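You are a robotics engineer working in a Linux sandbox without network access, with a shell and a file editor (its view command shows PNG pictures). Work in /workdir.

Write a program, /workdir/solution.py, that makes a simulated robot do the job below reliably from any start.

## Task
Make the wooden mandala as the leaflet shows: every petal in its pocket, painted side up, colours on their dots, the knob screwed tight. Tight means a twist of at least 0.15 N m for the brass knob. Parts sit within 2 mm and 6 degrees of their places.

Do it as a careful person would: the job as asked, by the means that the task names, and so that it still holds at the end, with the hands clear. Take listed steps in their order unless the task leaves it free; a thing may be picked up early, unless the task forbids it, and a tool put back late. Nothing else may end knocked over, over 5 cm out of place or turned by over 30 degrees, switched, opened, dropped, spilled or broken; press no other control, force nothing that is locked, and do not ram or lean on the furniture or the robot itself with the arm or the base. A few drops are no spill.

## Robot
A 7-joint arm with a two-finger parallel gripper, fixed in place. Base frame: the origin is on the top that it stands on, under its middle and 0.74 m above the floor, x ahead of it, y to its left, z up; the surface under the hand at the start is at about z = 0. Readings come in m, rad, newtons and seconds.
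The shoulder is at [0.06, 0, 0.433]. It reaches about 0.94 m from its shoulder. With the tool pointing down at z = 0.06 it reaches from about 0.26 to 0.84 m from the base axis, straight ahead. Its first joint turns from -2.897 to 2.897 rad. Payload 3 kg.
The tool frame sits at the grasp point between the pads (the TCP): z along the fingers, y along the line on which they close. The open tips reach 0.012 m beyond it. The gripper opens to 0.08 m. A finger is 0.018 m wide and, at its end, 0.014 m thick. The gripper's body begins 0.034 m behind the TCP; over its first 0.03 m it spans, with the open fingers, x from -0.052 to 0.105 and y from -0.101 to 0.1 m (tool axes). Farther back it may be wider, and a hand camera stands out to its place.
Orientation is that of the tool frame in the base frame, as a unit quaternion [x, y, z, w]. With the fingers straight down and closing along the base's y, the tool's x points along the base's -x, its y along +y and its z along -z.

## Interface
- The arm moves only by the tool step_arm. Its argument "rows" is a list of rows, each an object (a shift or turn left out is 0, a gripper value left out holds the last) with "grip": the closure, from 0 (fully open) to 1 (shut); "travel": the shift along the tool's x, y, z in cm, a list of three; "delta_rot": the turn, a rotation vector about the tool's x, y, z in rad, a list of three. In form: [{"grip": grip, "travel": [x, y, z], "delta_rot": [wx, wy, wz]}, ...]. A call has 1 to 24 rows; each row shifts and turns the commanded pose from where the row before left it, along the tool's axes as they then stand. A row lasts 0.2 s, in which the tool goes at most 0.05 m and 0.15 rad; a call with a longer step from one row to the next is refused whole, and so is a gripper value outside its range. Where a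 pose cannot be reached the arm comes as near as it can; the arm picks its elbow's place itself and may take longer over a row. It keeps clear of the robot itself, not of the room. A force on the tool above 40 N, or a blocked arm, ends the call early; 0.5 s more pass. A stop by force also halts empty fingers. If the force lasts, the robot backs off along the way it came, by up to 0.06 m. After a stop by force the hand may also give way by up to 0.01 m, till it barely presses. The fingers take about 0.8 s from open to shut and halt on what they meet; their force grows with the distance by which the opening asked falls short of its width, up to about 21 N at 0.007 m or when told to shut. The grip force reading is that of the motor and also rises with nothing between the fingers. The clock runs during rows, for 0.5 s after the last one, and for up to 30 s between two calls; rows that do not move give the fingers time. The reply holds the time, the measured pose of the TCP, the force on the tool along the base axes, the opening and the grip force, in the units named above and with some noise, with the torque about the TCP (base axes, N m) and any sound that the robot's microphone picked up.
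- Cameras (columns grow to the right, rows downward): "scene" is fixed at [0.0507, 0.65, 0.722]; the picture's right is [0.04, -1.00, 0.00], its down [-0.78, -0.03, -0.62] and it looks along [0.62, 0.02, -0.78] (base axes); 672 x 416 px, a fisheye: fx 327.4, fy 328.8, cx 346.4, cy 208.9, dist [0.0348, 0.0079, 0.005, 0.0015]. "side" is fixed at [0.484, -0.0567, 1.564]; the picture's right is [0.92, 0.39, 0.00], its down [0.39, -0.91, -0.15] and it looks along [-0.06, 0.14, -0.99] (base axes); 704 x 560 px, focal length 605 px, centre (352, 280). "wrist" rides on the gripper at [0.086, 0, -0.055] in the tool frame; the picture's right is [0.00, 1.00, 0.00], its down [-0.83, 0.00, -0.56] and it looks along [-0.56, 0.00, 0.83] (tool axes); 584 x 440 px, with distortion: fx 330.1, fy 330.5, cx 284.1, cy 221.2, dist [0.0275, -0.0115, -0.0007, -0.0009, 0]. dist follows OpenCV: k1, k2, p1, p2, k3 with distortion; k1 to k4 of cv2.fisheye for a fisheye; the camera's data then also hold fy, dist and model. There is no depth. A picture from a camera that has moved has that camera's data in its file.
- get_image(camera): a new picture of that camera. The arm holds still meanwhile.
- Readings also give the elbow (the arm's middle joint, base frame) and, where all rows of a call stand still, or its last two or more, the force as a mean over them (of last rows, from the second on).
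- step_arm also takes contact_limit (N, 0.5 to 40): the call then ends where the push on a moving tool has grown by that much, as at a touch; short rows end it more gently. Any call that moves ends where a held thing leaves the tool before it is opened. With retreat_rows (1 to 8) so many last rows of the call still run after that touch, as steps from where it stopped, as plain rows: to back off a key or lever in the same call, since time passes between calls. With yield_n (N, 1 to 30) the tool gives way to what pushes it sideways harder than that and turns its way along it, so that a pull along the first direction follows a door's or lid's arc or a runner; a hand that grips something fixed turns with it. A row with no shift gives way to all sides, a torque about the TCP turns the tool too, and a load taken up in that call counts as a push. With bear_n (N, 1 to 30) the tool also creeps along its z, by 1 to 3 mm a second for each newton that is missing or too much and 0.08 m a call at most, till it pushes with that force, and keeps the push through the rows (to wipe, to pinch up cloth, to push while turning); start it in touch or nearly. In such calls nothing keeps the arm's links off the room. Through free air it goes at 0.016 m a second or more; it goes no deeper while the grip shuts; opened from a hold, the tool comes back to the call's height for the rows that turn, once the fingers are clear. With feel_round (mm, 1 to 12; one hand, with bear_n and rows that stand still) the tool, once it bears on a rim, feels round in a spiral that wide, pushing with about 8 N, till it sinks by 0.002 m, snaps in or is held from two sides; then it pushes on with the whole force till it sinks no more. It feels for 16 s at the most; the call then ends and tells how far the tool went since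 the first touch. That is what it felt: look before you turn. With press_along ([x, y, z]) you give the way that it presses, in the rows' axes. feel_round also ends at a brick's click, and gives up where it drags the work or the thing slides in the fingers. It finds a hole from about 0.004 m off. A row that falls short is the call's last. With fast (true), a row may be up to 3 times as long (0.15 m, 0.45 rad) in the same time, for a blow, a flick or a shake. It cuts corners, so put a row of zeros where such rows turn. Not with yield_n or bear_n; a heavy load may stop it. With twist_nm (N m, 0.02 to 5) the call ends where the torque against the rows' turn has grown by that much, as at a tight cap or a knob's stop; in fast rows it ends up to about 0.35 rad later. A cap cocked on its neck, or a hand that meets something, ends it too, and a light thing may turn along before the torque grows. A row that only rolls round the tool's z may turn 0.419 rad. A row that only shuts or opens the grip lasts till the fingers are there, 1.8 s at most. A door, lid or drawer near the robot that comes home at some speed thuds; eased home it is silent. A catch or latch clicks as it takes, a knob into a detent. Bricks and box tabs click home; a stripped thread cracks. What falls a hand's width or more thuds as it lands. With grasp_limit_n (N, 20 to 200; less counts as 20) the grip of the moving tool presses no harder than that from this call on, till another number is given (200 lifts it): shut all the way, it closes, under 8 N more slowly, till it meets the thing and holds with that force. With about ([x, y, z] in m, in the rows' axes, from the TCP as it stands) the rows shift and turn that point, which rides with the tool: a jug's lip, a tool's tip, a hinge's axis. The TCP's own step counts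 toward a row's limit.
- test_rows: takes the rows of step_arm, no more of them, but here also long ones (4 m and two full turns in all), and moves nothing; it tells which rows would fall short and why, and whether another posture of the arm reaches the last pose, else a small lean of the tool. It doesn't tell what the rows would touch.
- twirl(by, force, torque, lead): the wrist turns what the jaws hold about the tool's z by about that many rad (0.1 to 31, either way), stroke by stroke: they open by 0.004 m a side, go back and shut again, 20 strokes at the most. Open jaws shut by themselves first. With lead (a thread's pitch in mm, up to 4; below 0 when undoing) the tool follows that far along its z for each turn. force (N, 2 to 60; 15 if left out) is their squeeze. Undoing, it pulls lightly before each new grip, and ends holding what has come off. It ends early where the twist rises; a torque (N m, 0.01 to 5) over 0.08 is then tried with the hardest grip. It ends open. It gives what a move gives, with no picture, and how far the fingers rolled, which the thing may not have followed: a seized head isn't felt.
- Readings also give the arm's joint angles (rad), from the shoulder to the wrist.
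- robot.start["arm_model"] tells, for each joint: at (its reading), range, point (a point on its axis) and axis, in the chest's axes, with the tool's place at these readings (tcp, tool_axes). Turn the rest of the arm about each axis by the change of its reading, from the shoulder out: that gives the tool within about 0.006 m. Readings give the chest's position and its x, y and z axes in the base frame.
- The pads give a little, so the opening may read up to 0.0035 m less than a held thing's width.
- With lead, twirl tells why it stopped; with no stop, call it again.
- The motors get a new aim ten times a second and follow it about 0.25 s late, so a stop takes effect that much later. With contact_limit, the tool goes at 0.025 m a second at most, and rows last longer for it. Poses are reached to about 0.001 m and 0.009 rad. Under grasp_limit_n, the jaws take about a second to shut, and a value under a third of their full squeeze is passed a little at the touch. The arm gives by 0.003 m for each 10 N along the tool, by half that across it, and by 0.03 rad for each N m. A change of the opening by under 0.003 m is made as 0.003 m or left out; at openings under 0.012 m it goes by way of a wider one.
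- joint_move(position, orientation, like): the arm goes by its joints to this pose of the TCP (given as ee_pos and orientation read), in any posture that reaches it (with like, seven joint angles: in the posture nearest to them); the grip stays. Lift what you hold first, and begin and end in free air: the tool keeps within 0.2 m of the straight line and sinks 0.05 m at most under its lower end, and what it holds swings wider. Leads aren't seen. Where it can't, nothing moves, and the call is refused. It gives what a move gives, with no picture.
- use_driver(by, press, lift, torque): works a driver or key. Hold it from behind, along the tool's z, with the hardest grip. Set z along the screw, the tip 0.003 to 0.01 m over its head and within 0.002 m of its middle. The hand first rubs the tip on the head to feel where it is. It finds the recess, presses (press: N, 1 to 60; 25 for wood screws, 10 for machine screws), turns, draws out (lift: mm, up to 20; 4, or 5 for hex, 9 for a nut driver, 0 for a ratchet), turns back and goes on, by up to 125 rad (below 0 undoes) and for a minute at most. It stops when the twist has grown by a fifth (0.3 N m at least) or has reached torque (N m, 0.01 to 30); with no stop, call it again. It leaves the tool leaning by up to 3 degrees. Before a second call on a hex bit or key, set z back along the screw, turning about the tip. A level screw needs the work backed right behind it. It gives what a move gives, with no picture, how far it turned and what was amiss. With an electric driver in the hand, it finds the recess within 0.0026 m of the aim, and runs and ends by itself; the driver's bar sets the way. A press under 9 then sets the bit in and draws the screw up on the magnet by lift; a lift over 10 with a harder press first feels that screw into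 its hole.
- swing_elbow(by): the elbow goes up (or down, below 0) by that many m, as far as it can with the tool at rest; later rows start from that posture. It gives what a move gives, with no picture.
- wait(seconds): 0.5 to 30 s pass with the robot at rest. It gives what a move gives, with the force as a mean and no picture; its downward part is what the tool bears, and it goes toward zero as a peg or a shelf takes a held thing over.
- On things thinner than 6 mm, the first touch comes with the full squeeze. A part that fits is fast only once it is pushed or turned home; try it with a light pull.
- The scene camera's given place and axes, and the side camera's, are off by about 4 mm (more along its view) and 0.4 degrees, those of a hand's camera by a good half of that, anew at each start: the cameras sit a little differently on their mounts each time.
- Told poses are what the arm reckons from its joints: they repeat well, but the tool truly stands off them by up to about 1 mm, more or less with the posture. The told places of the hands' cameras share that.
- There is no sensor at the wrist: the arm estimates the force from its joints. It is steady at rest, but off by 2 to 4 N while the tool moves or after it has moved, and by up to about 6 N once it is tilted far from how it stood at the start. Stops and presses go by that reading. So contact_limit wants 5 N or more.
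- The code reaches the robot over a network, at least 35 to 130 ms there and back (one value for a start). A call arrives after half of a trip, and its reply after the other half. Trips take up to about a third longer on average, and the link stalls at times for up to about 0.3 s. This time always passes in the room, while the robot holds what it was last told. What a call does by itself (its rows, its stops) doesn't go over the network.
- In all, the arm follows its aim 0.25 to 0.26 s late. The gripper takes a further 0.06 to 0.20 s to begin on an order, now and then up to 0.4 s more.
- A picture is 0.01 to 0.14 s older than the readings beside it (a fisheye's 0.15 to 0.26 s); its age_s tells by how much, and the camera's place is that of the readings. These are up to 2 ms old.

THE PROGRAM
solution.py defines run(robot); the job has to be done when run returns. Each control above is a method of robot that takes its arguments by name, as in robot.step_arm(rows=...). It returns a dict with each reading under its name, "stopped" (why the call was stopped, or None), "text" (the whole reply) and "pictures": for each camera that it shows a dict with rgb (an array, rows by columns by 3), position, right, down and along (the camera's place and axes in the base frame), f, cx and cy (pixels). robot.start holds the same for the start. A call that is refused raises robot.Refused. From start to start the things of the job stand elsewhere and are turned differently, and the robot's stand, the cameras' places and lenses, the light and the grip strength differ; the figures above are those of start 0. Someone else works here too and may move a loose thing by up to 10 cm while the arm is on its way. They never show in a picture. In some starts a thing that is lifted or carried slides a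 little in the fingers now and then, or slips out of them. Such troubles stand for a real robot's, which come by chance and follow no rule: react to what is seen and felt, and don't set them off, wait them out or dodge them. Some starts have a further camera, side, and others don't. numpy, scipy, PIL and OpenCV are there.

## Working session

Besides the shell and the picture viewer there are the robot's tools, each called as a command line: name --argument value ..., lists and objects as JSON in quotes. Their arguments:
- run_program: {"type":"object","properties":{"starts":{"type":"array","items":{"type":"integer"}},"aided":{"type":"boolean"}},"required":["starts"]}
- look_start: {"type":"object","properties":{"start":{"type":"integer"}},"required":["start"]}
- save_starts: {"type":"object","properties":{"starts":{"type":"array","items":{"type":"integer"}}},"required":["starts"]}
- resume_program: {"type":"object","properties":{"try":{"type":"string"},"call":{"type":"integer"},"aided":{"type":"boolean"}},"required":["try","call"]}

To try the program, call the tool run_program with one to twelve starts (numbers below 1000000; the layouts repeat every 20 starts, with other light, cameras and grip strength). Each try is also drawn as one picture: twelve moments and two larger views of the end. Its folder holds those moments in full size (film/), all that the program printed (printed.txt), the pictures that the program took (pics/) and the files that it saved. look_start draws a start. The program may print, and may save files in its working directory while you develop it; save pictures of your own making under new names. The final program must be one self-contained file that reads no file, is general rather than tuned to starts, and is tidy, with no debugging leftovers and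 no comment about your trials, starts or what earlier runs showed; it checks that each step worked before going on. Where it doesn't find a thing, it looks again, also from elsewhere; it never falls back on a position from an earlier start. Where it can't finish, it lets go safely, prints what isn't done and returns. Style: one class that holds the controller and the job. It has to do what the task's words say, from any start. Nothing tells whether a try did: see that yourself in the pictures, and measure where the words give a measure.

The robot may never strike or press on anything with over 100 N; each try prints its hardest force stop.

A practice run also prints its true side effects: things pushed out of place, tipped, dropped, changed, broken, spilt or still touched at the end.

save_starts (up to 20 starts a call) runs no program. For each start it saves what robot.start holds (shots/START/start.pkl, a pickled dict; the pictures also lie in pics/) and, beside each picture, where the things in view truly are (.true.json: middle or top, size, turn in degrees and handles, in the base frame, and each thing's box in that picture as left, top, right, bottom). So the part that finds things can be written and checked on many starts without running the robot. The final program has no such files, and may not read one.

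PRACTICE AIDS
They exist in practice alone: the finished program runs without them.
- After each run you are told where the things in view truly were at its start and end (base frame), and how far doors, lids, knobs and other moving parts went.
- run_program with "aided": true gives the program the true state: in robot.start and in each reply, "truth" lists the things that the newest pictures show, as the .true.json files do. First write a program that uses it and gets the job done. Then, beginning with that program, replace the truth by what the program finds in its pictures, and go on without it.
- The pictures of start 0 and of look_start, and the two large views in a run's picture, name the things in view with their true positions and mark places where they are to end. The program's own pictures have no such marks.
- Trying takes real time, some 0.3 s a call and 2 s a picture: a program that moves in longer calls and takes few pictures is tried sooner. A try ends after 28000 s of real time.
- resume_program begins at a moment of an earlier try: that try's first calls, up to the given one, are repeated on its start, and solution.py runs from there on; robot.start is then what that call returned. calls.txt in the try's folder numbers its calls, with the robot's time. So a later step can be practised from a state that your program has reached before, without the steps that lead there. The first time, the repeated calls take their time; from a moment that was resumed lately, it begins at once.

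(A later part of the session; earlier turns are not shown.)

```bash
cd /workdir; sed -n 1,350p src/e_job.py
```

```text
# ---------------------------------------------------------------- the job

LIFT = 0.052                    # how far above its place the tool waits, and carries a part
TOUCH = 6                       # N: the push that counts as a touch
RESTING = (0.003, 0.003, 0.001, 0.01, 0.01, 0.1)    # how well a part's pose is known where it lies flat
ASKEW = (0.005, 0.005, 0.006, 0.3, 0.3, 0.2)        # and where it may not


@dataclass(eq=False)
class Loose:
    """A part that is not in its seat."""
    name: str
    pose: np.ndarray
    exact: bool = False                         # measured, not just spotted
    misses: int = 0                             # looks that did not make it out
    failed: list = field(default_factory=list)  # poses of the tool that did not take it


class Mandala:
    """Finds the board and the parts, and puts them together in the leaflet's order."""

    def __init__(self, robot):
        self.robot = robot
        self.reading = robot.start
        self.aim = self.tool
        self.rng = np.random.default_rng(0)
        self.mount = np.zeros(6)    # correction to the told pose of the wrist camera
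        self.level = 0.0            # height of the table top
        self.board = None
        self.table = None           # frame on the table, with x from the board toward the leaflet
        self.walls = self.stand = [solid(corners) for corners in STAND]
        self.seats = []             # places on the board: name, pose in the board's frame, filled
        self.loose = []             # parts lying about: name, pose, exact, misses
        self.held = None            # the part in the fingers: name, pose in the tool frame, width

    # ------------------------------------------------------------ moving

    @property
    def tool(self):
        return pose_of(self.reading['ee_pos'], Rotation.from_quat(self.reading['orientation']).as_matrix())

    @property
    def joints(self):
        return np.array(self.reading['joint angles'])

    @property
    def gap(self):
        return self.reading['finger_gap']

    def command(self, control, **arguments):
        """Runs a control of the robot. True if it ran to its end."""
        try:
            self.reading = getattr(self.robot, control)(**arguments)
        except self.robot.Refused:
            return False
        if self.reading['stopped']:
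            self.aim = self.tool
        return not self.reading['stopped']

    def glide(self, goal, stride=0.02, **options):
        """Moves the tool in a straight line. True if it got there."""
        shift, spin = goal[:3, 3] - self.aim[:3, 3], offset(self.aim, goal)[3:]
        count = int(np.clip(max(np.linalg.norm(shift) / stride, np.linalg.norm(spin) / 0.1) + 1, 1, 24))
        rows = [{'travel': (100 * shift @ nudge(self.aim, np.r_[0, 0, 0, spin * k / count])[:3, :3] / count).tolist(),
                 'delta_rot': (spin / count).tolist()} for k in range(count)]
        if not self.command('step_arm', rows=rows, **options):
            return False
        self.aim = goal
        return np.linalg.norm(self.tool[:3, 3] - goal[:3, 3]) < 0.005

    def feel_to(self, goal, stride=0.004):
        """Moves slowly, and gives up at a touch that comes twice. True if it got there."""
        for _ in range(2):
            holding = self.still_holds()
            if self.glide(goal, stride, contact_limit=TOUCH):
                return True
            if holding and not self.still_holds():
                break
        return False

    def rise(self, height):
        return self.glide(shifted(self.aim, height * UP))

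    def back_out(self, waiting, drop):
        """Returns to the pose from which the tool came in, going straight up by drop first."""
        if apart(self.aim, waiting) > 0.005:
            self.rise(drop)
        return self.glide(waiting)

    def close_in(self, goal):
        """Comes the last millimetres down to a pose, making up on the way for what the joints lag behind."""
        heights = (0.005, 0.002, 0.0008, 0.0004, 0.0)
        if not self.feel_to(shifted(goal, heights[0] * UP)):
            return False
        for here, onward in zip(heights, heights[1:]):
            error = offset(self.tool, shifted(goal, here * UP))
            if here < 0.001 and np.linalg.norm((goal[:3, :3] @ error[:3])[:2]) < 0.00025:
                break
            if not self.glide(shifted(nudge(self.aim, 0.7 * error), (onward - here) * UP)):
                return False
        return True

    def set_gap(self, gap):
        if abs(gap - self.gap) > 0.002:
            self.command('step_arm', rows=[{'grip': float(np.clip(1 - gap / WIDEST, 0, 1))}])

    def swing_to(self, joints, splits=2):
        """Takes the joints straight to a posture; in shorter moves if the robot refuses the whole."""
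        pose, before = tool_at(joints), self.reading
        if self.command('joint_move', position=pose[:3, 3].tolist(), like=joints.tolist(),
                        orientation=Rotation.from_matrix(pose[:3, :3]).as_quat().tolist()):
            self.aim = pose
            return True
        return (self.reading is before and splits > 0 and self.swing_to((self.joints + joints) / 2, splits - 1)
                and self.swing_to(joints, splits - 1))

    def travel(self, goal):
        """Takes the arm to a posture, round everything that is known. True if it got there."""
        shape = np.vstack([HAND, *fingers(self.gap)] + ([carry(self.held.pose, KINDS[self.held.name].body)] if self.held else []))
        for _ in range(3):
            path = route(self.joints, goal, shape, self.walls + self.clutter(), bool(self.held), self.rng)
            if path is None:
                return False
            for joints in path:
                if not self.swing_to(joints):
                    if self.reading['stopped']:
                        return False
                    self.feel_to(shifted(self.aim, 0.02 * UP))
                    break
                if np.abs(self.joints - joints).max() > 0.25 and joints is not path[-1]:
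                    break
            else:
                return True
        return False

    def take_stance(self, stance):
        """Goes to the handiest of the postures that stances() found."""
        cost = stance.cost + 0.15 * np.linalg.norm(stance.joints - self.joints, axis=1)
        return self.travel(stance.joints[cost.argmin()])

    # ------------------------------------------------------------ what stands in the way

    def clutter(self):
        """Solids that enclose all the low things, for ways through the air."""
        if self.table is None:
            return [slab(0.3)]
        hub = 0.075 if any(seat.filled for seat in self.seats if seat.name == 'knob') else 0.06
        return [slab(self.level + 0.024), solid(carry(self.board, prism(circle(0, 0, 300, 8), -0.1, 0.04))),
                solid(carry(self.board, prism(circle(0, 0, 50, 6), 0, hub)))]

    def on_board(self, but=None):
        """The corners of all that stands up from the board."""
        return [carry(self.board, HUB), carry(self.board, STUD)] + [
            carry(self.board @ seat.pose, KINDS[seat.name].body) for seat in self.seats if seat.filled and seat is not but]

    def things_near(self, pose, but=None):
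        """The true shapes of the low things round a pose."""
        bodies = [carry(item.pose, KINDS[item.name].body if item.exact else prism(circle(0, 0, 40, 8), 0, 0.019))
                  for item in self.loose if item is not but and (item.exact or apart(item.pose, self.board) > BOARD_RADIUS)]
        bodies = [body for body in bodies + self.on_board() if np.linalg.norm(body.mean(0) - pose[:3, 3]) < 0.2]
        bodies.append(carry(self.board, prism(circle(0, 0, 280, 24), 0, BOARD_TOP)))
        return [slab(self.level)] + [solid(body) for body in bodies]

    def stances(self, pose, grip, part, gap, things, drop):
        """How the tool can come to a part's pose: along rise, and straight down by drop at the last.

        Gives rise, the postures to start from and their costs; or None."""
        tool = pose @ grip
        back = -tool[:3, 2] * [1, 1, 0]
        height = max(LIFT - drop, 0.012)
        for toll, rise in ((0, height * UP), (0.2, height * (0.8 * UP + 1.2 * back)), (0.4, height * (0.55 * UP + 2 * back))):
            shifts = np.array([0 * UP] + [drop * UP + share * rise for share in (0, 0.25, 0.5, 0.75, 1)])[:, None]
            hand, tips, load = (points + shifts for points in
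                                (carry(tool, HAND), carry(tool, finger_points(gap)), carry(pose, part.body)))
            if distance(tips[0], things).min() < 0.0002 or distance(hand[0], self.walls).min() < 0.003:
                return None
            room = min(distance(np.hstack([hand, tips, load]), self.walls).min(), distance(hand, things).min())
            if room > 0.003 and distance(np.hstack([tips, load])[2:], things).min() > 0.0002:
                break
            if np.linalg.norm(back) < 0.1:
                return None
        else:
            return None
        low, high = (joints[link_room(joints, self.walls + self.clutter()) > 0.004] if len(joints) else joints
                     for joints in (postures(tool), postures(shifted(tool, drop * UP + rise))))
        if not len(low) or not len(high):
            return None
        change = np.linalg.norm(high[:, None] - low, axis=2)
        cost = awkwardness(low)[change.argmin(1)] + awkwardness(high) + change.min(1) + 80 * max(0, 0.015 - room)
        good = change.min(1) < 0.8
        return SimpleNamespace(rise=drop * UP + rise, joints=high[good], cost=toll + cost[good] / 2) if good.any() else None

    def choose_grip(self, item, places, spare=False, enough=0.0):
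        """The best way to take a part and put it down at one of the places, given as (cost, pose, seat); or None."""
        best, part, things = None, KINDS[item.name], self.things_near(item.pose, item)
        there = [self.things_near(pose, item) for _, pose, _ in places]
        for cost, grip, width in grips(part, spare):
            if best and cost + min(place[0] for place in places) > best.cost - 0.3 - enough:
                break
            cost += 2 * sum(np.linalg.norm(offset(item.pose @ grip, failed) * [30, 30, 30, 1, 1, 1]) < 0.35
                            for failed in item.failed)
            for opening in (width + 0.013, width + 0.005):
                start = self.stances(item.pose, grip, part, opening, things, 0.003)
                if start:
                    break
                cost += 0.4
            else:
                continue
            start.cost += 0.05 * np.linalg.norm(start.joints - self.joints, axis=1)
            for (extra, pose, seat), obstacles in zip(places, there):
                if best and cost + extra + start.cost.min() > best.cost:
                    continue
                end = self.stances(pose, grip, part, width + 0.007, obstacles, self.entry(seat) + 0.002)
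                if end is None:
                    continue
                total = (cost + extra + start.cost[:, None] + end.cost
                         + 0.15 * np.linalg.norm(start.joints[:, None] - end.joints, axis=2))
                if best is None or total.min() < best.cost:
                    first, last = np.unravel_index(total.argmin(), total.shape)
                    best = SimpleNamespace(cost=total.min(), grip=grip, width=width, opening=opening, pose=pose, seat=seat,
                                           start=start.joints[first], rise=start.rise, end=end.joints[last], fall=end.rise)
        return best

    @staticmethod
    def entry(seat):
        """How far above its seat a part first meets the pocket's rim or the stud."""
        return 0.0 if seat is None else (STUD_TOP if seat.name in ('disc', 'knob') else BOARD_TOP) - seat.pose[2, 3]

    # ------------------------------------------------------------ looking

    def look(self):
        picture = self.robot.get_image(camera='wrist')['pictures']['wrist']
        return covered(make_view(picture, self.mount), [carry(self.tool, corners) for corners in fingers(self.gap)],
                       4 if self.board is not None else 12)

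    def behind_things(self, view):
        """The view without what the stand, the leaflet and a held part hide of the table."""
        bodies = STAND + ([] if self.table is None else [carry(self.table, SHEET)])
        if self.held:
            bodies.append(carry(self.tool @ self.held.pose, KINDS[self.held.name].body))
        return covered(view, bodies)

    def look_at(self, point, reach, slant=0.3, headings=None, vary=0.0):
        """Takes a picture of a point from about reach away, slant off the vertical if it can; or None."""
        solids, options = self.walls + self.clutter(), []
        shape = np.vstack([HAND, *fingers(WIDEST)])
        for heading in np.arange(12) * np.pi / 6 if headings is None else headings:
            for lean in (-0.3, 0.0, 0.3, 0.6, 0.85):
                axes = pointing_down(heading, CAMERA_TILT - lean)
                eye = point - reach * (turn(2, heading) @ [np.sin(lean), 0, -np.cos(lean)])
                tool = pose_of(eye - axes @ CAMERA_AT, axes)
                sight = np.linspace(eye, point + 0.02 * UP, 20)
                if distance(carry(tool, shape), solids).min() < 0.015:
                    continue
                joints = postures(tool, 80)
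                joints = joints[link_room(joints, solids) > 0.015] if len(joints) else joints
                if len(joints):
                    cost = 0.5 * awkwardness(joints) + 0.2 * np.linalg.norm(joints - self.joints, axis=1)
                    blocked = 150 * max(0, 0.025 - distance(sight, self.walls).min())
                    options.append((cost.min() + 1.5 * abs(lean - slant) + blocked + vary * self.rng.uniform(),
                                    joints[cost.argmin()]))
        if not self.still_holds():
            self.set_gap(WIDEST)
        for _, joints in sorted(options, key=lambda option: option[0])[:4]:
            if self.travel(joints):
                return self.look()
        return None

    def search_board(self, view, near, reach):
        """The board's pose, up to a seventh of a turn, if it shows within reach of the pose near."""
        yaws = (np.arange(12) / 12 - 0.5) * 2 * np.pi / POCKETS
        _, pose = search(view, bluish, BOARD, circle(0, 0, 296, 32), near, reach, 0.003, yaws, 5)
        share, pose = refine(view, bluish(view.rgb), BOARD, pose, (0.01, 0.01, 0.003, 0.003, 0.003, 0.1), (8, 4, 2))
        return pose if share > 0.45 and shown(view, carry(pose, BOARD.points)).sum() > 100 else None

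    def track_board(self, view):
        """Measures the board anew, since it may have been pushed. True if the picture shows it."""
        view = covered(self.behind_things(view), self.on_board())
        guess = flat(*self.board[:2, 3], self.level, yaw_of(self.board))
        share, pose = refine(view, bluish(view.rgb), BOARD, guess, (0.005, 0.005, 0.0006, 0.001, 0.001, 0.05), (10, 4, 2))
        if share < 0.7:
            return False
        self.board = pose
        return True

    def pocket_hues(self, view, board):
        """The hues of the dots in the outer pockets, or of the petals on them."""
        patch = at_height(np.vstack([circle(1000 * COLOUR_DOT, 0, size, 8) for size in (4, 9)]), 0.02)
        return hue_of(np.array([np.median(sample(view.rgb, project(view, carry(board @ flat(0, 0, 0, angle), patch))), axis=0)
                                for angle in (2 * np.arange(POCKETS) + 1) * np.pi / POCKETS]))[0]

    def regain_board(self):
        """Finds the board again after it was moved, and tells by its colours how it is turned."""
        paints = [list(HUES).index(seat.name) for seat in self.seats[:POCKETS]]
        for attempt in range(5):
            view = self.look_at(self.board[:3, 3], 0.3 + 0.04 * attempt, 0.0, vary=attempt)
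            pose = None if view is None else self.search_board(self.behind_things(view), self.board, 0.15)
            if pose is not None:
                gaps = hue_gaps(self.pocket_hues(view, pose))
                shift = min(range(POCKETS), key=lambda k: np.minimum(np.roll(gaps, -k, 0)[range(POCKETS), paints], 40).sum())
                self.board = pose @ flat(0, 0, 0, 2 * np.pi * shift / POCKETS)
                if self.track_board(view):
                    return view
        raise RuntimeError('I have lost sight of the board')

    def find_board(self):
        """Looks round for the board, from high up."""
        for heading in (0, -0.7, 0.7, -1.2, 1.2):
            ahead = turn(2, heading) @ [1, 0, 0]
            tool = pose_of(SHOULDER * [1, 0, 0] + (0.32 if abs(heading) < 1 else 0.22) * ahead + 0.5 * UP, pointing_down(heading, 0.3))
            joints = postures(tool)
            if self.travel(joints[awkwardness(joints).argmin()]):
                view = self.look()
                pose = self.search_board(self.behind_things(view), flat(*(0.4 * ahead[:2]), self.level), 0.45)
                if pose is not None:
                    return view, flat(*pose[:2, 3], self.level, yaw_of(pose))
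        raise RuntimeError('I cannot find the board')

    def find_leaflet(self, view):
        """Finds the leaflet's stand, and with it the bounds of the table. Gives the picture that shows it."""
        for attempt in range(6):
            if view is not None:
                view = self.behind_things(view)
                score, pose = search(view, blueness, SHEET_FOOT, SHEET_FOOT_RIM, flat(*self.board[:2, 3], self.level),
                                     0.12, 0.004, np.arange(144) * np.pi / 72, 5)
                ends = carry(pose, np.array([[0.166, -0.225, 0], [0.166, 0.225, 0]]))
                if score > 0.55 and shown(view, ends).sum() >= (2 if attempt < 2 else 1):
                    self.measure_leaflet(view, pose)
                    return view
            view = self.look_at(self.board[:3, 3], 0.52, 0.0, vary=attempt)
        raise RuntimeError('I cannot find the leaflet')

    def measure_leaflet(self, view, guess):
        """Fits the leaflet's edges to a picture, and fences off the leaflet and the room beyond the table."""
        view.camera = nudge(view.told, self.mount)
        share, pose = refine(view, blueness(view.rgb), SHEET_EDGES, guess, (0.005, 0.005, 1e-5, 1e-5, 1e-5, 0.02), (7, 4, 2))
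        self.table = pose if share > 0.4 else guess
        fences = [(self.table[:3, :3] @ way, far) for way, far in
                  (((1, 0, 0), TABLE_BACK), ((0, 1, 0), TABLE_SIDE), ((0, -1, 0), TABLE_SIDE))]
        self.walls = self.stand + [solid(carry(self.table, SHEET))] + [
            np.array([np.r_[-way, way @ self.table[:3, 3] + far]], np.float32) for way, far in fences]

    def calibrate(self):
        """Measures the board and the true seat of the camera together, from pictures all round the board."""
        bearing = np.arctan2(self.board[1, 3], self.board[0, 3] - SHOULDER[0])
        shots = []
        for side, reach, slant in ((0, 0.3, 0.0), (-1.5, 0.24, 0.6), (0, 0.22, 0.85), (1.5, 0.24, 0.6), (3.1, 0.24, 0.3),
                                   (0.8, 0.3, 0.6), (-0.8, 0.3, 0.3)):
            view = self.look_at(self.board[:3, 3] + 0.02 * UP, reach, slant, bearing + side + np.array([0, -0.35, 0.35]))
```

```bash
cd /workdir; sed -n 351,700p src/e_job.py; cat src/z_debug.py
```

```text
            if view is None:
                continue
            clear = covered(self.behind_things(view), self.on_board(), 8)
            pose = self.search_board(clear, self.board, 0.12)
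            if pose is not None:
                if apart(pose, self.board) > 0.015:
                    shots = []
                if not shots:
                    self.board = flat(*pose[:2, 3], self.level, yaw_of(pose))
                shots.append((view, find_edges(clear, bluish(view.rgb), BOARD, pose, 2), self.pocket_hues(view, pose)))
            if len(shots) == 5:
                break
        if len(shots) < 3:
            raise RuntimeError('I cannot see the board from enough sides')

        def errors(step):
            return np.concatenate([edge_errors(view, edges, nudge(self.board, step[:6]),
                                               nudge(nudge(view.told, step[6:12]), step[12 + 6 * k:18 + 6 * k]))
                                   for k, (view, edges, _) in enumerate(shots)])
        spread = np.r_[0.02, 0.02, 0.0007, 1e-5, 1e-5, 0.1, [0.004] * 3, [0.006] * 3, ([3e-4] * 3 + [6e-4] * 3) * len(shots)]
        step = solve(errors, solve(errors, np.zeros(len(spread)), spread, 4), spread, 0.4)
        self.board, self.mount = nudge(self.board, step[:6]), step[6:12]
        self.level = self.board[2, 3]
        _, paints = linear_sum_assignment(np.median([hue_gaps(hues) for _, _, hues in shots], axis=0))
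        places = ([(list(HUES)[paint], 2 * k + 1, OUTER_SEAT, POCKET_FLOOR) for k, paint in enumerate(paints)]
                  + [('dotted', 2 * k, INNER_SEAT, POCKET_FLOOR) for k in range(POCKETS)]
                  + [('disc', 0, 0, HUB_TOP), ('knob', 0, 0, HUB_TOP + DISC.height)])
        self.seats = [SimpleNamespace(name=name, pose=flat(0, 0, 0, k * np.pi / POCKETS) @ flat(radius, 0, z), filled=False)
                      for name, k, radius, z in places]

    def add_loose(self, name, pose, exact):
        self.loose.append(Loose(name, pose, exact))
        return self.loose[-1]

    def note_parts(self, view, board_too=False):
        """Brings the list of loose parts up to date with what a picture shows."""
        view = self.behind_things(view)
        bare = covered(view, self.on_board()[2:] if board_too else [carry(self.board, prism(circle(0, 0, 284, 24), 0, 0.036))])
        dots = [carry(self.board @ seat.pose, np.array([COLOUR_DOT - OUTER_SEAT, 0, 0])) for seat in self.seats
                if seat.name == 'yellow' and not seat.filled]
        spots = [(name, flat(*place[:2], self.level)) for name, place in spot_parts(bare, self.table)
                 if name != 'knob' or all(np.linalg.norm(place - dot) > 0.02 for dot in dots)]
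        seen = []
        for name, pose in spots:
            item = min((item for item in self.loose if item.name == name and apart(item.pose, pose) < 0.035
                        and not any(item is other for other in seen)), key=lambda item: apart(item.pose, pose), default=None)
            item = item or self.add_loose(name, pose, False)
            seen.append(item)
            if np.linalg.norm(pose[:3, 3] - view.camera[:3, 3]) < 0.3:
                exact = self.measure(view, name, pose)
                if exact is not None:
                    item.pose, item.exact = exact, True
                elif not item.exact or apart(item.pose, pose) > 0.015:
                    item.pose, item.exact = pose, False
        ring = at_height(circle(0, 0, 50, 8), 0.01)
        self.loose = [item for item in self.loose if any(item is other for other in seen) or not (
            shown(bare, carry(item.pose, ring)).all() and apart(item.pose, view.camera) < 1.2 * view.camera[2, 3])]

    def measure(self, view, name, spot):
        """The pose of a part that shows at a spot of the table, lying flat there, on the board or askew; or None."""
        eye = view.camera[:3, 3]
        raised = [(BOARD_TOP, ASKEW), (0.01, ASKEW), (0.035, ASKEW)] * bool(apart(spot, self.board) < BOARD_RADIUS + 0.04)
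        for height, spread in [(0, RESTING)] + raised + [(0.006, ASKEW)]:
            place = eye + (spot[:3, 3] + 0.01 * UP - eye) * (1 - height / (eye[2] - self.level - 0.01))
            pose = measure_part(view, name, flat(*place[:2], self.level + height), 0.02, spread)
            if pose is not None and pose[2, 3] > self.level - 0.003:
                if lean_of(pose) < 0.04:
                    pose = flat(*pose[:3, 3], yaw_of(pose))
                return pose
        return None

    def survey(self, wanted=None):
        """Looks over the table: all of it, or more closely till a part of the wanted name shows."""
        spots = [(-0.15, 0.3), (0.17, 0.36), (0.17, -0.36), (-0.15, -0.3), (-0.25, 0)]
        if wanted:
            spots = [(0, 0)] + spots + [(x, y) for y in (-0.45, -0.25, 0.25, 0.45) for x in (-0.28, 0, 0.28)]
        for x, y in spots:
            point = carry(self.table, np.array([x, y, 0]))
            if distance(point, [solid(box((-0.2, 0.16), (-0.15, 0.24), (-1, 1)))]) < 0:
                point[:2] += 0.12 * point[:2] / np.linalg.norm(point[:2])
            view = self.look_at(point, 0.34 if wanted else 0.42, vary=1.0 if wanted else 0.0)
            if view is not None:
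                self.note_parts(view, bool(wanted))
            if any(item.name == wanted and item.misses < 3 for item in self.loose):
                return

    def locate(self, name):
        """A loose part of this name whose pose is known exactly, after as much looking as that takes; or None."""
        surveys = 0
        for _ in range(16):
            items = [item for item in self.loose if item.name == name and item.misses < 3]
            if not items:
                if surveys == 2:
                    return None
                surveys += 1
                self.survey(name)
                continue
            item = min(items, key=lambda item: (item.misses, not item.exact, apart(item.pose, self.tool)))
            if item.exact:
                return item
            view = self.look_at(item.pose[:3, 3] + 0.01 * UP, 0.19 + 0.03 * item.misses, vary=item.misses)
            item.misses += 1
            if view is not None:
                near_board = apart(item.pose, self.board) < BOARD_RADIUS + 0.06
                if near_board:
                    self.track_board(view)
                self.note_parts(view, near_board)
            if item.exact:
                item.misses -= 1
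        return None

    def confirm(self, item, view):
        """Measures a loose part again. True if it still lies where it was."""
        view = self.behind_things(view)
        spread = (0.002, 0.002, 0.0003, 1e-3, 1e-3, 1e-3) if item.name == 'knob' else RESTING
        share, pose = fit_part(view, item.name, item.pose, spread, (8, 4, 2))
        step = offset(item.pose, pose)
        if share > 0.7 and np.linalg.norm(step[:3]) < 0.004 and np.linalg.norm(step[3:]) < 0.1:
            item.pose = pose if lean_of(pose) > 0.04 else flat(*pose[:3, 3], yaw_of(pose))
            return True
        item.exact = False
        self.note_parts(view, apart(item.pose, self.board) < BOARD_RADIUS + 0.06)
        return False

    def track_held(self, view):
        """Measures how the held part sits in the fingers. True if the picture shows it."""
        name, guess = self.held.name, self.tool @ self.held.pose
        spread = (0.002, 0.002, 0.0003, 1e-3, 1e-3, 1e-3) if name == 'knob' else (0.002, 0.002, 0.002, 0.05, 0.05, 0.05)
        share, pose = fit_part(view, name, guess, spread, (8, 4, 2))
        if share < 0.75 and name != 'knob':
            part = KINDS[name]
            found = [fit_part(view, name, search(view, grey, part.art, part.outline, nudge(guess, [0, 0, z, 0, pitch, 0]), 0.02,
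                                                 0.001, np.linspace(-0.3, 0.3, 7), 3)[1], ASKEW, (10, 6, 3, 2))
                     for z, pitch in ((0, 0), (-0.006, 0), (0, 0.2), (0, -0.2))]
            share, pose = max(found, key=lambda fit: fit[0])
        if share < 0.7:
            return False
        self.held.pose = np.linalg.inv(self.tool) @ pose
        return True

    def sits(self, seat, view):
        """Whether a picture shows a part in its seat, flat and all the way down."""
        home = self.board @ seat.pose
        part = KINDS[seat.name]
        above = [other for other in self.seats if other.filled and other.pose[2, 3] > seat.pose[2, 3]]
        view = covered(self.behind_things(view), [carry(self.board @ other.pose, KINDS[other.name].body) for other in above])
        share, pose = fit_part(view, seat.name, home, (0.002, 0.002, 0.002, 0.05, 0.05, 0.05), (6, 3, 2))
        step = offset(home, pose)
        return (share > 0.7 and np.linalg.norm(step[:2]) < 0.0018 and abs(step[2]) < 0.0013
                and np.linalg.norm(step[3:5]) < 0.045 and (part.repeats > 1 or abs(step[5]) < 0.07))

    # ------------------------------------------------------------ handling

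    def still_holds(self):
        """Whether the part is still between the fingers. If not, it is to be looked for below them."""
        if self.held and self.gap < 0.6 * self.held.gap:
            self.add_loose(self.held.name, flat(*self.tool[:2, 3], self.level), False)
            self.held = None
            self.set_gap(min(WIDEST, self.gap + 0.012))
        return self.held is not None

    def pick_up(self, item, plan):
        """Takes a part, if it still lies where it was. True once it hangs in the fingers."""
        self.set_gap(plan.opening)
        if not self.travel(plan.start):
            item.failed.append(item.pose @ plan.grip)
            return False
        if not self.confirm(item, self.look()):
            return False
        tool = item.pose @ plan.grip
        waiting = shifted(tool, plan.rise)
        self.glide(waiting)
        if self.feel_to(shifted(tool, 0.003 * UP)) and self.feel_to(tool) or np.linalg.norm(offset(self.tool, tool)[:3]) < 0.002:
            self.command('step_arm', rows=[{'grip': 1.0}])
            if -(0.6 * plan.width if plan.seat is None else 0.005) < self.gap - plan.width < 0.003:
                self.loose.remove(item)
                self.held = SimpleNamespace(name=item.name, gap=self.gap, pose=np.linalg.inv(self.tool) @ item.pose)
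                self.held.pose[1, 3] = np.linalg.inv(plan.grip)[1, 3]
            else:
                self.set_gap(plan.opening)
        if self.held is None:
            item.failed.append(tool)
            item.exact = False
        self.back_out(waiting, 0.003)
        return self.still_holds()

    def let_go(self):
        """Opens the fingers just enough to free the part."""
        self.held = None
        self.set_gap(self.gap + 0.005 + 0.035 * self.gap)

    def free_places(self, near):
        """Poses on bare table where a part is easy to take, the nearest to a pose first."""
        places = [carry(self.table, np.array([x, y, 0])) for x in np.arange(-0.3, 0.1, 0.04) for y in np.arange(-0.44, 0.45, 0.04)]
        places = [flat(*place[:2], self.level) for place in places
                  if 0.3 < np.linalg.norm((place - SHOULDER)[:2]) < 0.62 and distance(place + 0.08 * UP, self.walls) > 0.1]
        return sorted((place for place in places if apart(place, self.board) > BOARD_RADIUS + 0.07
                       and all(apart(place, item.pose) > 0.085 for item in self.loose)), key=lambda place: apart(place, near))

    def put_down(self, pose):
        """Lays the held part on the table at a pose. True once the hand is empty."""
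        name, grip = self.held.name, np.linalg.inv(self.held.pose)
        end = self.stances(shifted(pose, 0.004 * UP), grip, KINDS[name], self.gap + 0.007, self.things_near(pose), 0.002)
        if end is None or not self.take_stance(end):
            return not self.still_holds()
        waiting = self.aim
        self.feel_to(shifted(pose @ grip, 0.004 * UP))
        self.glide(shifted(pose @ grip, -0.001 * UP), 0.001, contact_limit=TOUCH)
        if self.still_holds():
            self.add_loose(name, flat(*(self.tool @ self.held.pose)[:2, 3], self.level), False)
            self.rise(0.0005)
            self.let_go()
        self.back_out(waiting, 0.005)
        return True

    def lay_aside(self):
        """Frees the hand of what it holds, onto the nearest bare piece of table."""
        for place in self.free_places(self.tool)[:12]:
            for spin in (0, 1, -1):
                if not self.still_holds() or self.put_down(place @ flat(0, 0, 0, yaw_of(self.tool @ self.held.pose) + spin)):
                    return

    def seats_for(self, name):
        """The empty seats of a part as (cost, pose, seat); those that are hard to reach are to be filled first."""
        return [(4 * np.linalg.norm((self.board @ seat.pose)[:2, 3] - SHOULDER[:2]) * (name == 'dotted'),
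                 self.board @ seat.pose @ flat(0, 0, 0, 2 * np.pi * k / KINDS[name].repeats), seat)
                for seat in self.seats if seat.name == name and not seat.filled for k in range(KINDS[name].repeats)]

    def relay(self, item):
        """Moves a part that cannot go straight to its seat to a place from which it can."""
        seats = self.seats_for(item.name)
        for place in self.free_places(item.pose)[:13:4]:
            yaws = np.arange(8 if KINDS[item.name].repeats == 1 else 1) * np.pi / 4 + yaw_of(item.pose)
            trials = [Loose(item.name, place @ flat(0, 0, 0, yaw)) for yaw in yaws]
            onward = [(self.choose_grip(trial, seats, enough=2.5), trial.pose) for trial in trials]
            places = [(0.5 * plan.cost, pose, None) for plan, pose in onward if plan]
            plan = places and self.choose_grip(item, places, spare=True)
            if plan:
                if self.pick_up(item, plan):
                    self.put_down(plan.pose)
                return
        item.misses += 1
        item.exact = False

    def insert(self, plan):
        """Lowers the held part into its seat. True if it is in; the knob then stands on its stud, still held."""
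        seat, home, entry = plan.seat, np.linalg.inv(self.board) @ plan.pose, self.entry(plan.seat)
        if not self.travel(plan.end):
            return False
        for _ in range(6):
            if not self.still_holds():
                return False
            view = self.look()
            if not self.track_held(view):
                return False
            if not self.track_board(view):
                self.regain_board()
            if not self.still_holds():
                return False
            pose, grip = self.board @ home, np.linalg.inv(self.held.pose)
            end = self.stances(shifted(pose, 0.001 * UP), grip, KINDS[seat.name], self.gap + 0.007, self.things_near(pose),
                               entry + 0.001)
            if end is None:
                return False
            goal = pose @ grip
            waiting = shifted(goal, end.rise)
            if np.linalg.norm(offset(self.tool, waiting) * [10, 10, 10, 1, 1, 1]) > 0.15:
                if not self.take_stance(end):
                    return False
                continue
            if self.glide(waiting) and self.close_in(shifted(goal, (entry + 0.0015) * UP)):
                self.feel_to(shifted(self.aim, (goal[2, 3] + 0.0007 - self.tool[2, 3]) * UP), 0.001)
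                short = self.tool[2, 3] - goal[2, 3]
                if self.still_holds() and short < entry + (0.002 if seat.name == 'knob' else -0.0025):
                    if seat.name != 'knob':
                        self.let_go()
                        self.back_out(waiting, entry)
                    return True
            self.back_out(waiting, 0.003)
        return False

    def screw_down(self, seat):
        """Turns the knob, which stands on the stud, till it is tight. True if it got tight."""
        for _ in range(10):
            self.command('twirl', by=9.0, force=15, torque=0.2, lead=1.25)
            self.aim, self.held = self.tool, None
            if 'rose to the torque' in self.reading['text']:
                self.rise(LIFT)
                return True
        self.rise(LIFT)
        return False

    def fit(self, name):
        """Brings one part of this name into its seat. True once it is seen to sit there."""
        for _ in range(10):
            item = self.locate(name)
            if item is None:
                return False
            plan = self.choose_grip(item, self.seats_for(name))
            if plan is None:
                self.relay(item)
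            elif self.pick_up(item, plan) and self.insert(plan):
                if name == 'knob':
                    plan.seat.filled = self.screw_down(plan.seat)
                else:
                    view = self.look()
                    plan.seat.filled = True
                    self.track_board(view)
                    plan.seat.filled = self.sits(plan.seat, view)
                if plan.seat.filled:
                    return True
                self.add_loose(name, flat(*plan.pose[:2, 3], self.level), False)
            if self.still_holds():
                self.lay_aside()
        return False

    def build(self):
        self.rise(max(0.0, 0.42 - self.tool[2, 3]))
        view, self.board = self.find_board()
        view = self.find_leaflet(view)
        self.calibrate()
        self.measure_leaflet(view, self.table)
        self.survey()
        for step in LEAFLET_STEPS:
            missing = [name for name in step if not self.fit(name)]
            if missing:
                raise RuntimeError('I cannot seat: ' + ', '.join(missing))

    def run(self):
        try:
            self.build()
            print('The mandala is done.')
        except RuntimeError as trouble:
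            print(f'Not done. {trouble}.')
            if self.still_holds():
                self.lay_aside()
        self.rise(0.05)


def run(robot):
    Mandala(robot).run()


# ---------------------------------------------------------------- DEBUG (not part of the final program)
import pickle as _pickle, time as _time, traceback as _tb, functools as _ft
_LOG = []
_T = open('trace.txt', 'w')
_depth = [0]
np.set_printoptions(suppress=True, linewidth=200, precision=4)
def _fmt(x):
    if isinstance(x, np.ndarray) and x.shape == (4, 4): return f'<{x[0,3]*1e3:.1f} {x[1,3]*1e3:.1f} {x[2,3]*1e3:.1f} y{np.degrees(yaw_of(x)):.1f} l{np.degrees(lean_of(x)):.1f}>'
    if isinstance(x, np.ndarray): return str(np.round(x, 3)) if x.size < 9 else 'arr'
    if isinstance(x, (SimpleNamespace, Loose)):
        if hasattr(x, 'rgb'): return 'view'
        return '{' + ' '.join(f'{k}={_fmt(v)}' for k, v in vars(x).items() if k not in ('failed', 'start', 'end', 'seat')) + '}'
    if isinstance(x, (list, tuple)): return '[' + ' '.join(_fmt(v) for v in x) + ']' if len(x) < 5 else f'list{len(x)}'
    if isinstance(x, (float, np.floating)): return f'{x:.4g}'
    return str(x)
def _say(*a):
    _T.write('  ' * _depth[0] + ' '.join(str(x) for x in a) + '\n'); _T.flush()
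def _wrap(name):
    f = getattr(Mandala, name)
    @_ft.wraps(f)
    def g(self, *a, **k):
        t = _time.process_time()
        if name in _BIG: _say(f'> {name}', *map(_fmt, a), f'@{self.reading["clock"]}')
        _depth[0] += 1
        try: r = f(self, *a, **k)
        finally: _depth[0] -= 1
        extra = ''
        if name == 'track_board': extra = _fmt(self.board)
        if name == 'track_held' and self.held: extra = _fmt(self.held.pose) + ' world ' + _fmt(self.tool @ self.held.pose)
        if name == 'feel_to' and r: return r
        if name == 'close_in': extra = str(np.round(np.r_[self.tool[:3, 3] - a[0][:3, 3], offset(a[0], self.tool)[3:]] * 1e3, 2))
        if name == 'calibrate': extra = f'{self.mount*1e3} {_fmt(self.board)} {[s.name for s in self.seats[:7]]}'
        if name in ('note_parts',): extra = ' '.join(f'{i.name}{"*"*i.exact}({i.pose[0,3]*1e3:.0f},{i.pose[1,3]*1e3:.0f})' for i in self.loose)
        _say(f'{"<" if name in _BIG else "-"} {name}', *([] if name in _BIG else map(_fmt, a)), '=', _fmt(r), extra, f'cpu {_time.process_time()-t:.1f}')
        return r
    setattr(Mandala, name, g)
_BIG = [n for n in ('fit', 'locate', 'relay', 'pick_up', 'insert', 'screw_down', 'lay_aside', 'survey', 'calibrate', 'find_board', 'find_leaflet', 'put_down', 'audit', 'turn_over', 'regain_board', 'tighten', 'study') if hasattr(Mandala, n)]
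for _n in _BIG + [n for n in ('choose_grip', 'look_at', 'travel', 'track_board', 'track_held', 'sits', 'confirm', 'note_parts', 'close_in', 'feel_to') if hasattr(Mandala, n)]: _wrap(_n)
_fp = fit_part
def fit_part(view, name, guess, *a, **k):
    r = _fp(view, name, guess, *a, **k)
    _say('  fit', name, f'{r[0]:.2f}', _fmt(r[1]), np.round(offset(guess, r[1]) * 1e3, 1))
    return r
class _Robot:
    def __init__(s, r): s.r = r; s.start = r.start; s.Refused = r.Refused; s.last = r.start; s.n = 0
    def __getattr__(s, name):
        def call(**k):
            try: r = getattr(s.r, name)(**k)
            except s.r.Refused as e: _say('  REFUSED', name, str(e)[:200]); s.n += 1; raise
            s.n += 1
            if name == 'get_image':
                _LOG.append((s.n, {k: v for k, v in s.last.items() if k != 'pictures'}, r['pictures']['wrist'], r.get('truth'))); _say(f'  pic {len(_LOG)-1} call {s.n}')
            else:
                s.last = r
                if r['stopped'] or name not in ('step_arm', 'joint_move') or 'thud' in r['text'] or 'sound' in r['text']:
                    rest = [l for l in r['text'].split('\n') if l.split(':')[0] not in ('clock', 'ee_pos', 'orientation', 'force', 'moment', 'finger_gap', 'grasp_force', 'joint angles', 'elbow', 'chest position', 'chest axes', "joints allow a turn about the tool's z of")]
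                    _say(f'  call {s.n}', name, r['ee_pos'], 'F', r['force'], r['moment'], 'gap', r['finger_gap'], r['grasp_force'], str(r['stopped'])[:70], str(rest)[:330] if name != 'step_arm' or 'changed by as much' not in r['text'] else '')
                if name == 'joint_move' and np.abs(np.array(r['joint angles']) - k['like']).max() > 0.12 and not r['stopped']: _say('  posture off', np.round(np.array(r['joint angles']) - k['like'], 2), np.round(k['like'], 2))
                if name == 'step_arm' and k['rows'][0].get('grip') == 1.0: _say('  shut', r['finger_gap'], r['grasp_force'])
            return r
        return call
def run(robot):
    r = _Robot(robot); job = Mandala(r)
    try: job.run()
    except Exception: _say(_tb.format_exc()); raise
    finally:
        _pickle.dump(_LOG, open('log.pkl', 'wb')); _pickle.dump({k: [vars(i) for i in v] if k == 'loose' else v for k, v in vars(job).items() if k not in ('robot', 'reading')}, open('state.pkl', 'wb'))
```

```bash
cd /workdir; cat dev/lib.py dev/mk.sh dev/ev.sh; ls dev runs; ls runs/015_start6 | head -30
```

```text
import sys,glob,pickle,time,json
for f in sorted(glob.glob('/workdir/src/[a-y]_*.py')): exec(compile(open(f).read(),f,'exec'))
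np.set_printoptions(suppress=True,linewidth=200,precision=4)
def save(path,rgb): cv2.imwrite(path,np.ascontiguousarray(np.clip(rgb,0,255).astype(np.uint8)[...,::-1]))
def logof(run): return pickle.load(open(f'/workdir/runs/{run}/log.pkl','rb'))
def toolpose(r): return pose_of(r['ee_pos'],Rotation.from_quat(r['orientation']).as_matrix())
def overlay(view,items,scale=2):
    im=cv2.resize(np.clip(view.rgb*(1-0.3*view.hidden[...,None]),0,255).astype(np.uint8),None,fx=scale,fy=scale,interpolation=cv2.INTER_CUBIC)
    for pts in items:
        for u in project(view,pts): cv2.circle(im,tuple(np.clip(np.round(((u+.5)*scale-.5)*16),-1e6,1e6).astype(int).tolist()),12,(0,255,255),-1,cv2.LINE_AA,4)
    return im
def sheet(ims,n,path='/workdir/v/a.png'):
    ims=list(ims)
    while len(ims)%n: ims.append(ims[0]*0)
    save(path,np.vstack([np.hstack(ims[k:k+n]) for k in range(0,len(ims),n)]))
def truth(n): return json.load(open(f'/workdir/shots/{n%20}/pics/000_side.true.json'))['things']
def fingers0(tool,gap):
    out=[]
    for s in (1,-1):
        out.append(carry(tool,np.array([(x,s*(gap/2+y),z) for x in(-.009,.009) for y,z in((0,.012),(.014,.012),(0,-.008),(.016,-.008))])))
        out.append(carry(tool,np.array([(x,s*(gap/2+y),z) for x in(-.011,.011) for y,z in((0,-.006),(.016,-.006),(0.01,-.045),(.032,-.045))])))
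    return out
def calib(views,board,mount=np.zeros(6),reaches=(6,3,2)):
    step=np.r_[np.zeros(6),mount]
    for reach in reaches:
        pose=nudge(board,step[:6])
        for v in views: v.camera=nudge(v.told,step[6:])
        E=[find_edges(v,bluish(v.rgb),BOARD,refine(v,bluish(v.rgb),BOARD,pose,[.01,.01,.005,.005,.005,.05],(reach,3))[1],2) for v in views]
        f=lambda s: np.concatenate([edge_errors(v,e,nudge(board,s[:6]),nudge(v.told,s[6:])) for v,e in zip(views,E)])
        step=solve(f,step,np.array([.02,.02,.005,1e-5,1e-5,.1,.005,.005,.005,.01,.01,.01]),reach/2)
    for v in views: v.camera=nudge(v.told,step[6:])
    return nudge(board,step[:6]),step[6:],f(step).std()
def calib(views,board,mount=np.zeros(6)):
    E=[]
    for v in views:
        im=bluish(v.rgb); q,p=refine(v,im,BOARD,board,[.01,.01,.005,.01,.01,.05],(12,5,2)); E.append(find_edges(v,im,BOARD,p,2))
    f=lambda s: np.concatenate([edge_errors(v,e,nudge(board,s[:6]),nudge(nudge(v.told,s[6:12]),s[12+6*i:18+6*i])) for i,(v,e) in enumerate(zip(views,E))])
    sp=np.r_[[.02,.02,.002,1e-5,1e-5,.1,.004,.004,.004,.006,.006,.006],[3e-4,3e-4,3e-4,6e-4,6e-4,6e-4]*len(views)]
    step=np.zeros(len(sp))
    for tol in (3,0.4): step=solve(f,step,sp,tol)
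    for v in views: v.camera=nudge(v.told,step[6:12])
    return nudge(board,step[:6]),step[6:12],f(step).std()
def backproject(v,pose,z,uv):
    K=np.array([[v.focal[0],0,v.centre[0]],[0,v.focal[1],v.centre[1]],[0,0,1]])
    n=cv2.undistortPoints(uv.reshape(-1,1,2).astype(float),K,v.dist).reshape(-1,2); c=np.linalg.inv(pose)@v.camera
    r=np.c_[n,np.ones(len(n))]@c[:3,:3].T; return (c[:3,3]+r*((z-c[2,3])/r[:,2])[:,None])[:,:2]
def segdist(P,path):
    a,b=path[:-1],path[1:]; d=b-a; t=np.clip(((P[:,None]-a)*d).sum(2)/(d*d).sum(1),0,1); w=P[:,None]-a-t[...,None]*d
    D=np.linalg.norm(w,axis=2); j=D.argmin(1); i=np.arange(len(P)); return D[i,j]*np.sign(w[i,j,0]*d[j,1]-w[i,j,1]*d[j,0])
#!/bin/bash
cd /workdir/src
if [ "$1" = final ]; then cat [a-y]_*.py > ../solution.py; else cat [a-z]_*.py > ../solution.py; fi
python -m py_compile ../solution.py && wc -l ../solution.py
#!/bin/bash
# events of runs
for d in "$@"; do echo "== $d: $(cat /workdir/runs/$d/printed.txt | tail -2 | tr '\n' ' ')"; grep -n "call [0-9]* [a-z_]* \[\|REFUSED\|= False\|= None  cpu.*locate\|> relay\|> lay_aside\|> regain\|> survey \w\|Error\|> turn_over" /workdir/runs/$d/trace.txt | grep -v "feel_to.*= False\|note_parts" | sed 's/  */ /g; s/stopped in row/row/; s/the force on the tool changed by as much as was aske/TOUCH/; s/{[^}]*}//g' | cut -c1-${W:-210} | head -${N:-40}; done
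dev:
ba18.pkl
cal18.pkl
cam.py
ev.sh
exp_head.py
foot.pkl
kin.py
layouts.pkl
leafs.pkl
lib.py
m18.py
mk.sh
o1.txt
o2.txt
p1.py
pocket0.npy
pocket1.npy
prints.pkl
sheet.py
t1.py
t10.py
t11.py
t12.py
t13.py
t2.py
t3.py
t4.py
t5.py
t6.py
t7.py
t8.py
t9.py
u1.py
u10.py
u11.py
u2.py
u3.py
u4.py
u5.py
u6.py
u7.py
u8.py
u9.py
w1.py
w2.py
w3.py
w4.py
w5.py
w6.py
w7.py
w8.py

runs:
002_start1
003_start1
004_start18
005_start18
006_start18
007_start1
008_start20
008_start21
008_start22
008_start23
008_start24
008_start25
008_start26
008_start27
008_start28
008_start29
009_start24
010_start3
011_start3
012_start3
013_start18
014_start18
015_start11
015_start5
015_start6
015_start8
calls.txt
film
film.png
log.pkl
pics
printed.txt
solution.py
state.pkl
trace.txt
```

View /workdir/runs/015_start5/film.png

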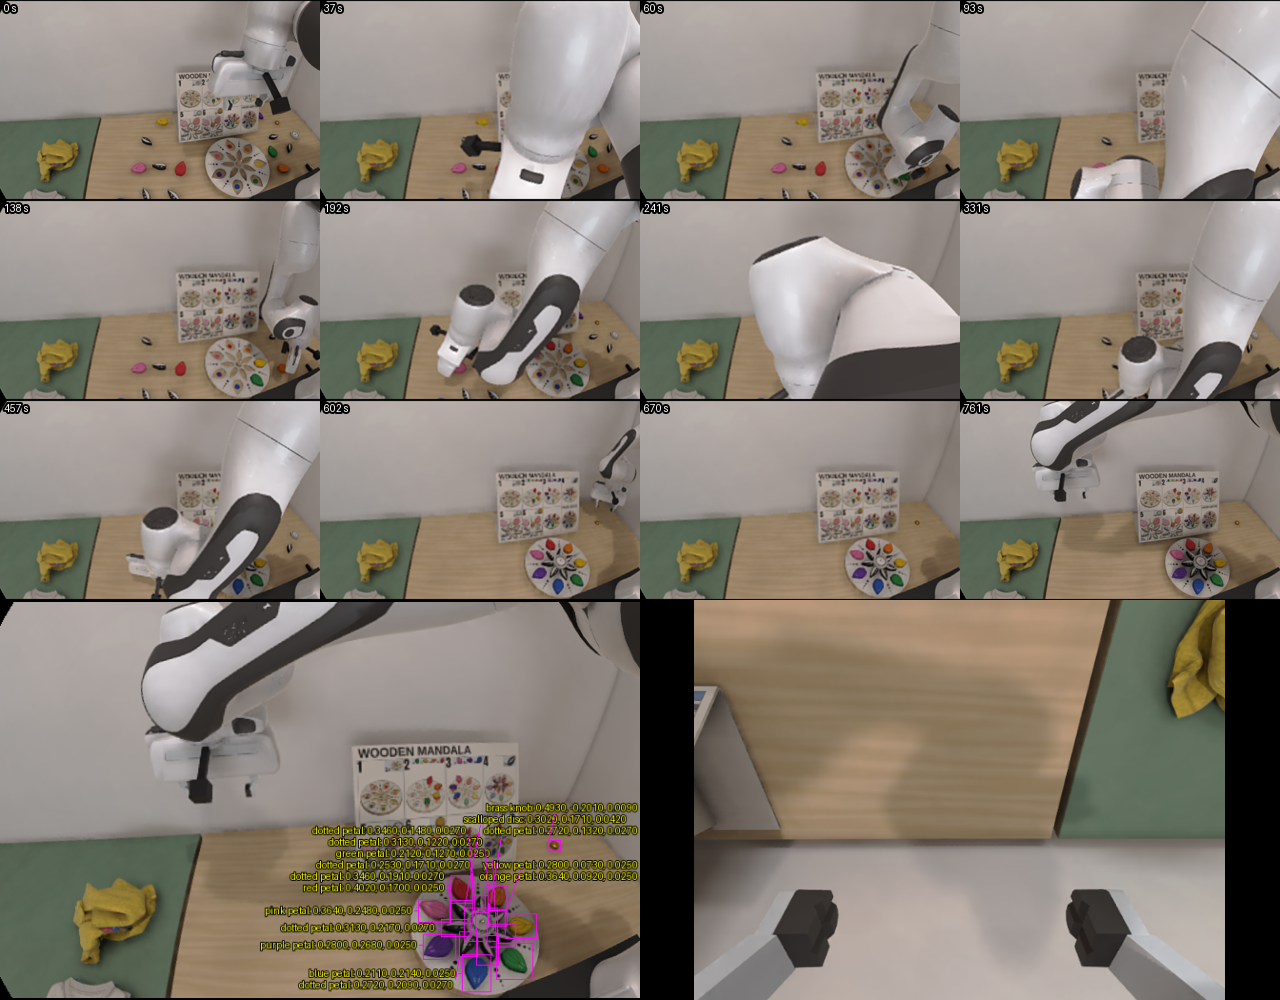

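```bash
cd /workdir; grep -n "fit knob" runs/015_start5/trace.txt | head -3; awk '/> fit knob/{f=1} f' runs/015_start5/trace.txt | cut -c1-200 | head -70
```

```text
273:        fit knob 0.68 <491.8 -201.0 -0.3 y0.0 l0.0> [ 1.  -1.2 -0.1  0.   0.   0. ]
274:        fit knob 0.58 <491.1 -198.5 2.7 y0.0 l0.0> [ 1.7 -3.  -3.2 -0.   0.   0. ]
601:> fit knob @597.0
> fit knob @597.0
  > locate knob @597.0
      - travel [-0.438  0.551 -0.003  2.191  0.04   0.696  0.048] = True  cpu 0.1
        pic 77 call 439
    - look_at [ 0.491 -0.2    0.01 ] 0.19 = view  cpu 0.2
        fit knob 0.53 <492.4 -201.9 -0.4 y0.0 l0.0> [ 1.6  0.4 -0.2 -0.  -0.   0. ]
        fit knob 0.60 <492.5 -202.0 -1.0 y0.0 l0.0> [ 3.4 -0.7 -6.9 -0.  -0.   0. ]
    - note_parts view False = None knob(491,-202) cpu 0.4
      - travel [-0.45   0.438  0.051  2.307 -0.448  0.629 -0.532] = True  cpu 0.0
        pic 78 call 441
    - look_at [ 0.491 -0.202  0.01 ] 0.22 = view  cpu 0.1
        fit knob 0.79 <492.5 -201.5 -0.3 y0.0 l0.0> [ 1.8  0.8 -0.1  0.  -0.   0. ]
    - note_parts view False = None knob*(492,-202) cpu 0.4
  < locate = {name=knob pose=<492.5 -201.5 -0.3 y0.0 l0.0> exact=True misses=1}  cpu 1.1
  - choose_grip {name=knob pose=<492.5 -201.5 -0.3 y0.0 l0.0> exact=True misses=1} list8 = {cost=1.194 grip=<0.0 0.0 13.8 y180.0 l180.0> width=0.02824 opening=0.04124 pose=<301.3 169.8 48.0 y-70.5 l0.
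  > pick_up {name=knob pose=<492.5 -201.5 -0.3 y0.0 l0.0> exact=True misses=1} {cost=1.194 grip=<0.0 0.0 13.8 y180.0 l180.0> width=0.02824 opening=0.04124 pose=<301.3 169.8 48.0 y-70.5 l0.0> rise=[0. 
    - travel [-0.432  0.627 -0.002  2.37   0.01   0.145 -0.443] = True  cpu 0.0
      pic 79 call 444
        fit knob 0.48 <492.3 -201.5 -0.5 y-0.0 l0.0> [-0.2  0.1 -0.2  0.   0.  -0. ]
          fit knob 0.38 <492.0 -201.5 -0.4 y0.0 l0.0> [ 1.3  0.8 -0.3  0.   0.   0. ]
          fit knob 0.59 <492.6 -201.4 -1.5 y-0.0 l0.0> [ 6.5  0.9 -7.4  0.   0.  -0. ]
      - note_parts view False = None knob(491,-202) cpu 0.4
    - confirm {name=knob pose=<490.7 -202.3 -0.1 y0.0 l0.0> exact=False misses=1} view = False  cpu 0.4
  < pick_up = False  cpu 0.4
  > locate knob @609.0
      - travel [-0.434  0.453 -0.038  2.267  0.279  0.693  0.338] = True  cpu 0.0
        pic 80 call 447
    - look_at [ 0.491 -0.202  0.01 ] 0.22 = view  cpu 0.1
        fit knob 0.63 <492.1 -202.4 -0.3 y-0.0 l0.0> [ 1.4 -0.1 -0.2 -0.  -0.  -0. ]
        fit knob 0.52 <491.8 -202.2 1.0 y-0.0 l0.0> [ 2.1 -1.6 -4.8 -0.  -0.  -0. ]
    - note_parts view False = None knob(491,-202) cpu 0.4
      - travel [-0.362  0.319 -0.106  2.466 -0.817  0.321 -1.257] = True  cpu 0.0
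        pic 81 call 449
    - look_at [ 0.491 -0.202  0.01 ] 0.25 = view  cpu 0.1
        fit knob 0.63 <491.5 -201.1 -0.2 y-0.0 l0.0> [ 0.7  1.2 -0.   0.  -0.  -0. ]
        fit knob 0.66 <492.0 -202.9 5.5 y-0.0 l0.0> [ 1.3  1.3 -0.3  0.  -0.  -0. ]
    - note_parts view False = None knob(491,-202) cpu 0.4
    > survey knob @616.0
            posture off [-0.17  0.    0.18  0.   -0.01 -0.    0.01] [0.5  0.06 0.1  2.5  0.04 1.17 0.05]
        - travel [0.5   0.06  0.096 2.505 0.039 1.173 0.048] = True  cpu 0.2
          pic 82 call 452
      - look_at [ 0.3    0.175 -0.   ] 0.34 = view  cpu 0.3
      - note_parts view True = None knob(491,-202) cpu 0.3
        - travel [ 1.01   0.164  0.379  2.369 -0.329  0.878 -0.459] = True  cpu 0.0
          pic 83 call 454
      - look_at [ 0.149  0.474 -0.   ] 0.34 = view  cpu 0.1
      - note_parts view True = None knob(491,-202) cpu 0.3
        - travel [ 0.899  0.655  0.027  1.555 -0.056  1.227 -0.097] = True  cpu 0.0
          pic 84 call 456
      - look_at [ 0.469  0.535 -0.   ] 0.34 = view  cpu 0.1
      - note_parts view True = None knob(491,-202) cpu 0.3
        - travel [-0.414  0.07  -0.008  2.496 -0.343  0.782 -0.677] = True  cpu 0.1
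          pic 85 call 459
      - look_at [ 0.471 -0.185 -0.   ] 0.34 = view  cpu 0.2
      - note_parts view True = None knob(491,-202) dotted(370,40) cpu 0.4
        - travel [-1.278 -0.073  0.212  2.714 -2.529 -0.293 -1.112] = True  cpu 0.0
          pic 86 call 461
      - look_at [ 0.243 -0.203 -0.   ] 0.34 = view  cpu 0.1
      - note_parts view True = None knob(491,-202) dotted(370,40) dotted(320,22) cpu 0.3
        - travel [ 0.234 -0.099  1.066  2.661 -2.538 -0.288 -0.822] = True  cpu 0.1
          pic 87 call 464
      - look_at [ 0.083  0.289 -0.   ] 0.34 = view  cpu 0.2
      - note_parts view True = None knob(491,-202) dotted(370,40) dotted(320,22) dotted(193,54) cpu 0.3
            posture off [-0.29 -0.    0.28  0.01  0.04 -0.   -0.05] [-1.33 -0.02 -0.64  2.69 -2.47 -0.36 -1.55]
        - travel [-1.332 -0.021 -0.641  2.687 -2.469 -0.364 -1.546] = True  cpu 0.1
          pic 88 call 468
      - look_at [ 0.021 -0.276 -0.   ] 0.34 = view  cpu 0.2
      - note_parts view True = None knob(491,-202) dotted(370,40) dotted(320,22) dotted(193,54) cpu 0.3
        - travel [-0.95  -0.136  0.1    2.736  0.094  0.835  0.12 ] = False  cpu 0.3
        - travel [-0.964 -0.144  0.113  2.762 -0.307  0.745 -0.604] = True  cpu 0.8
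```

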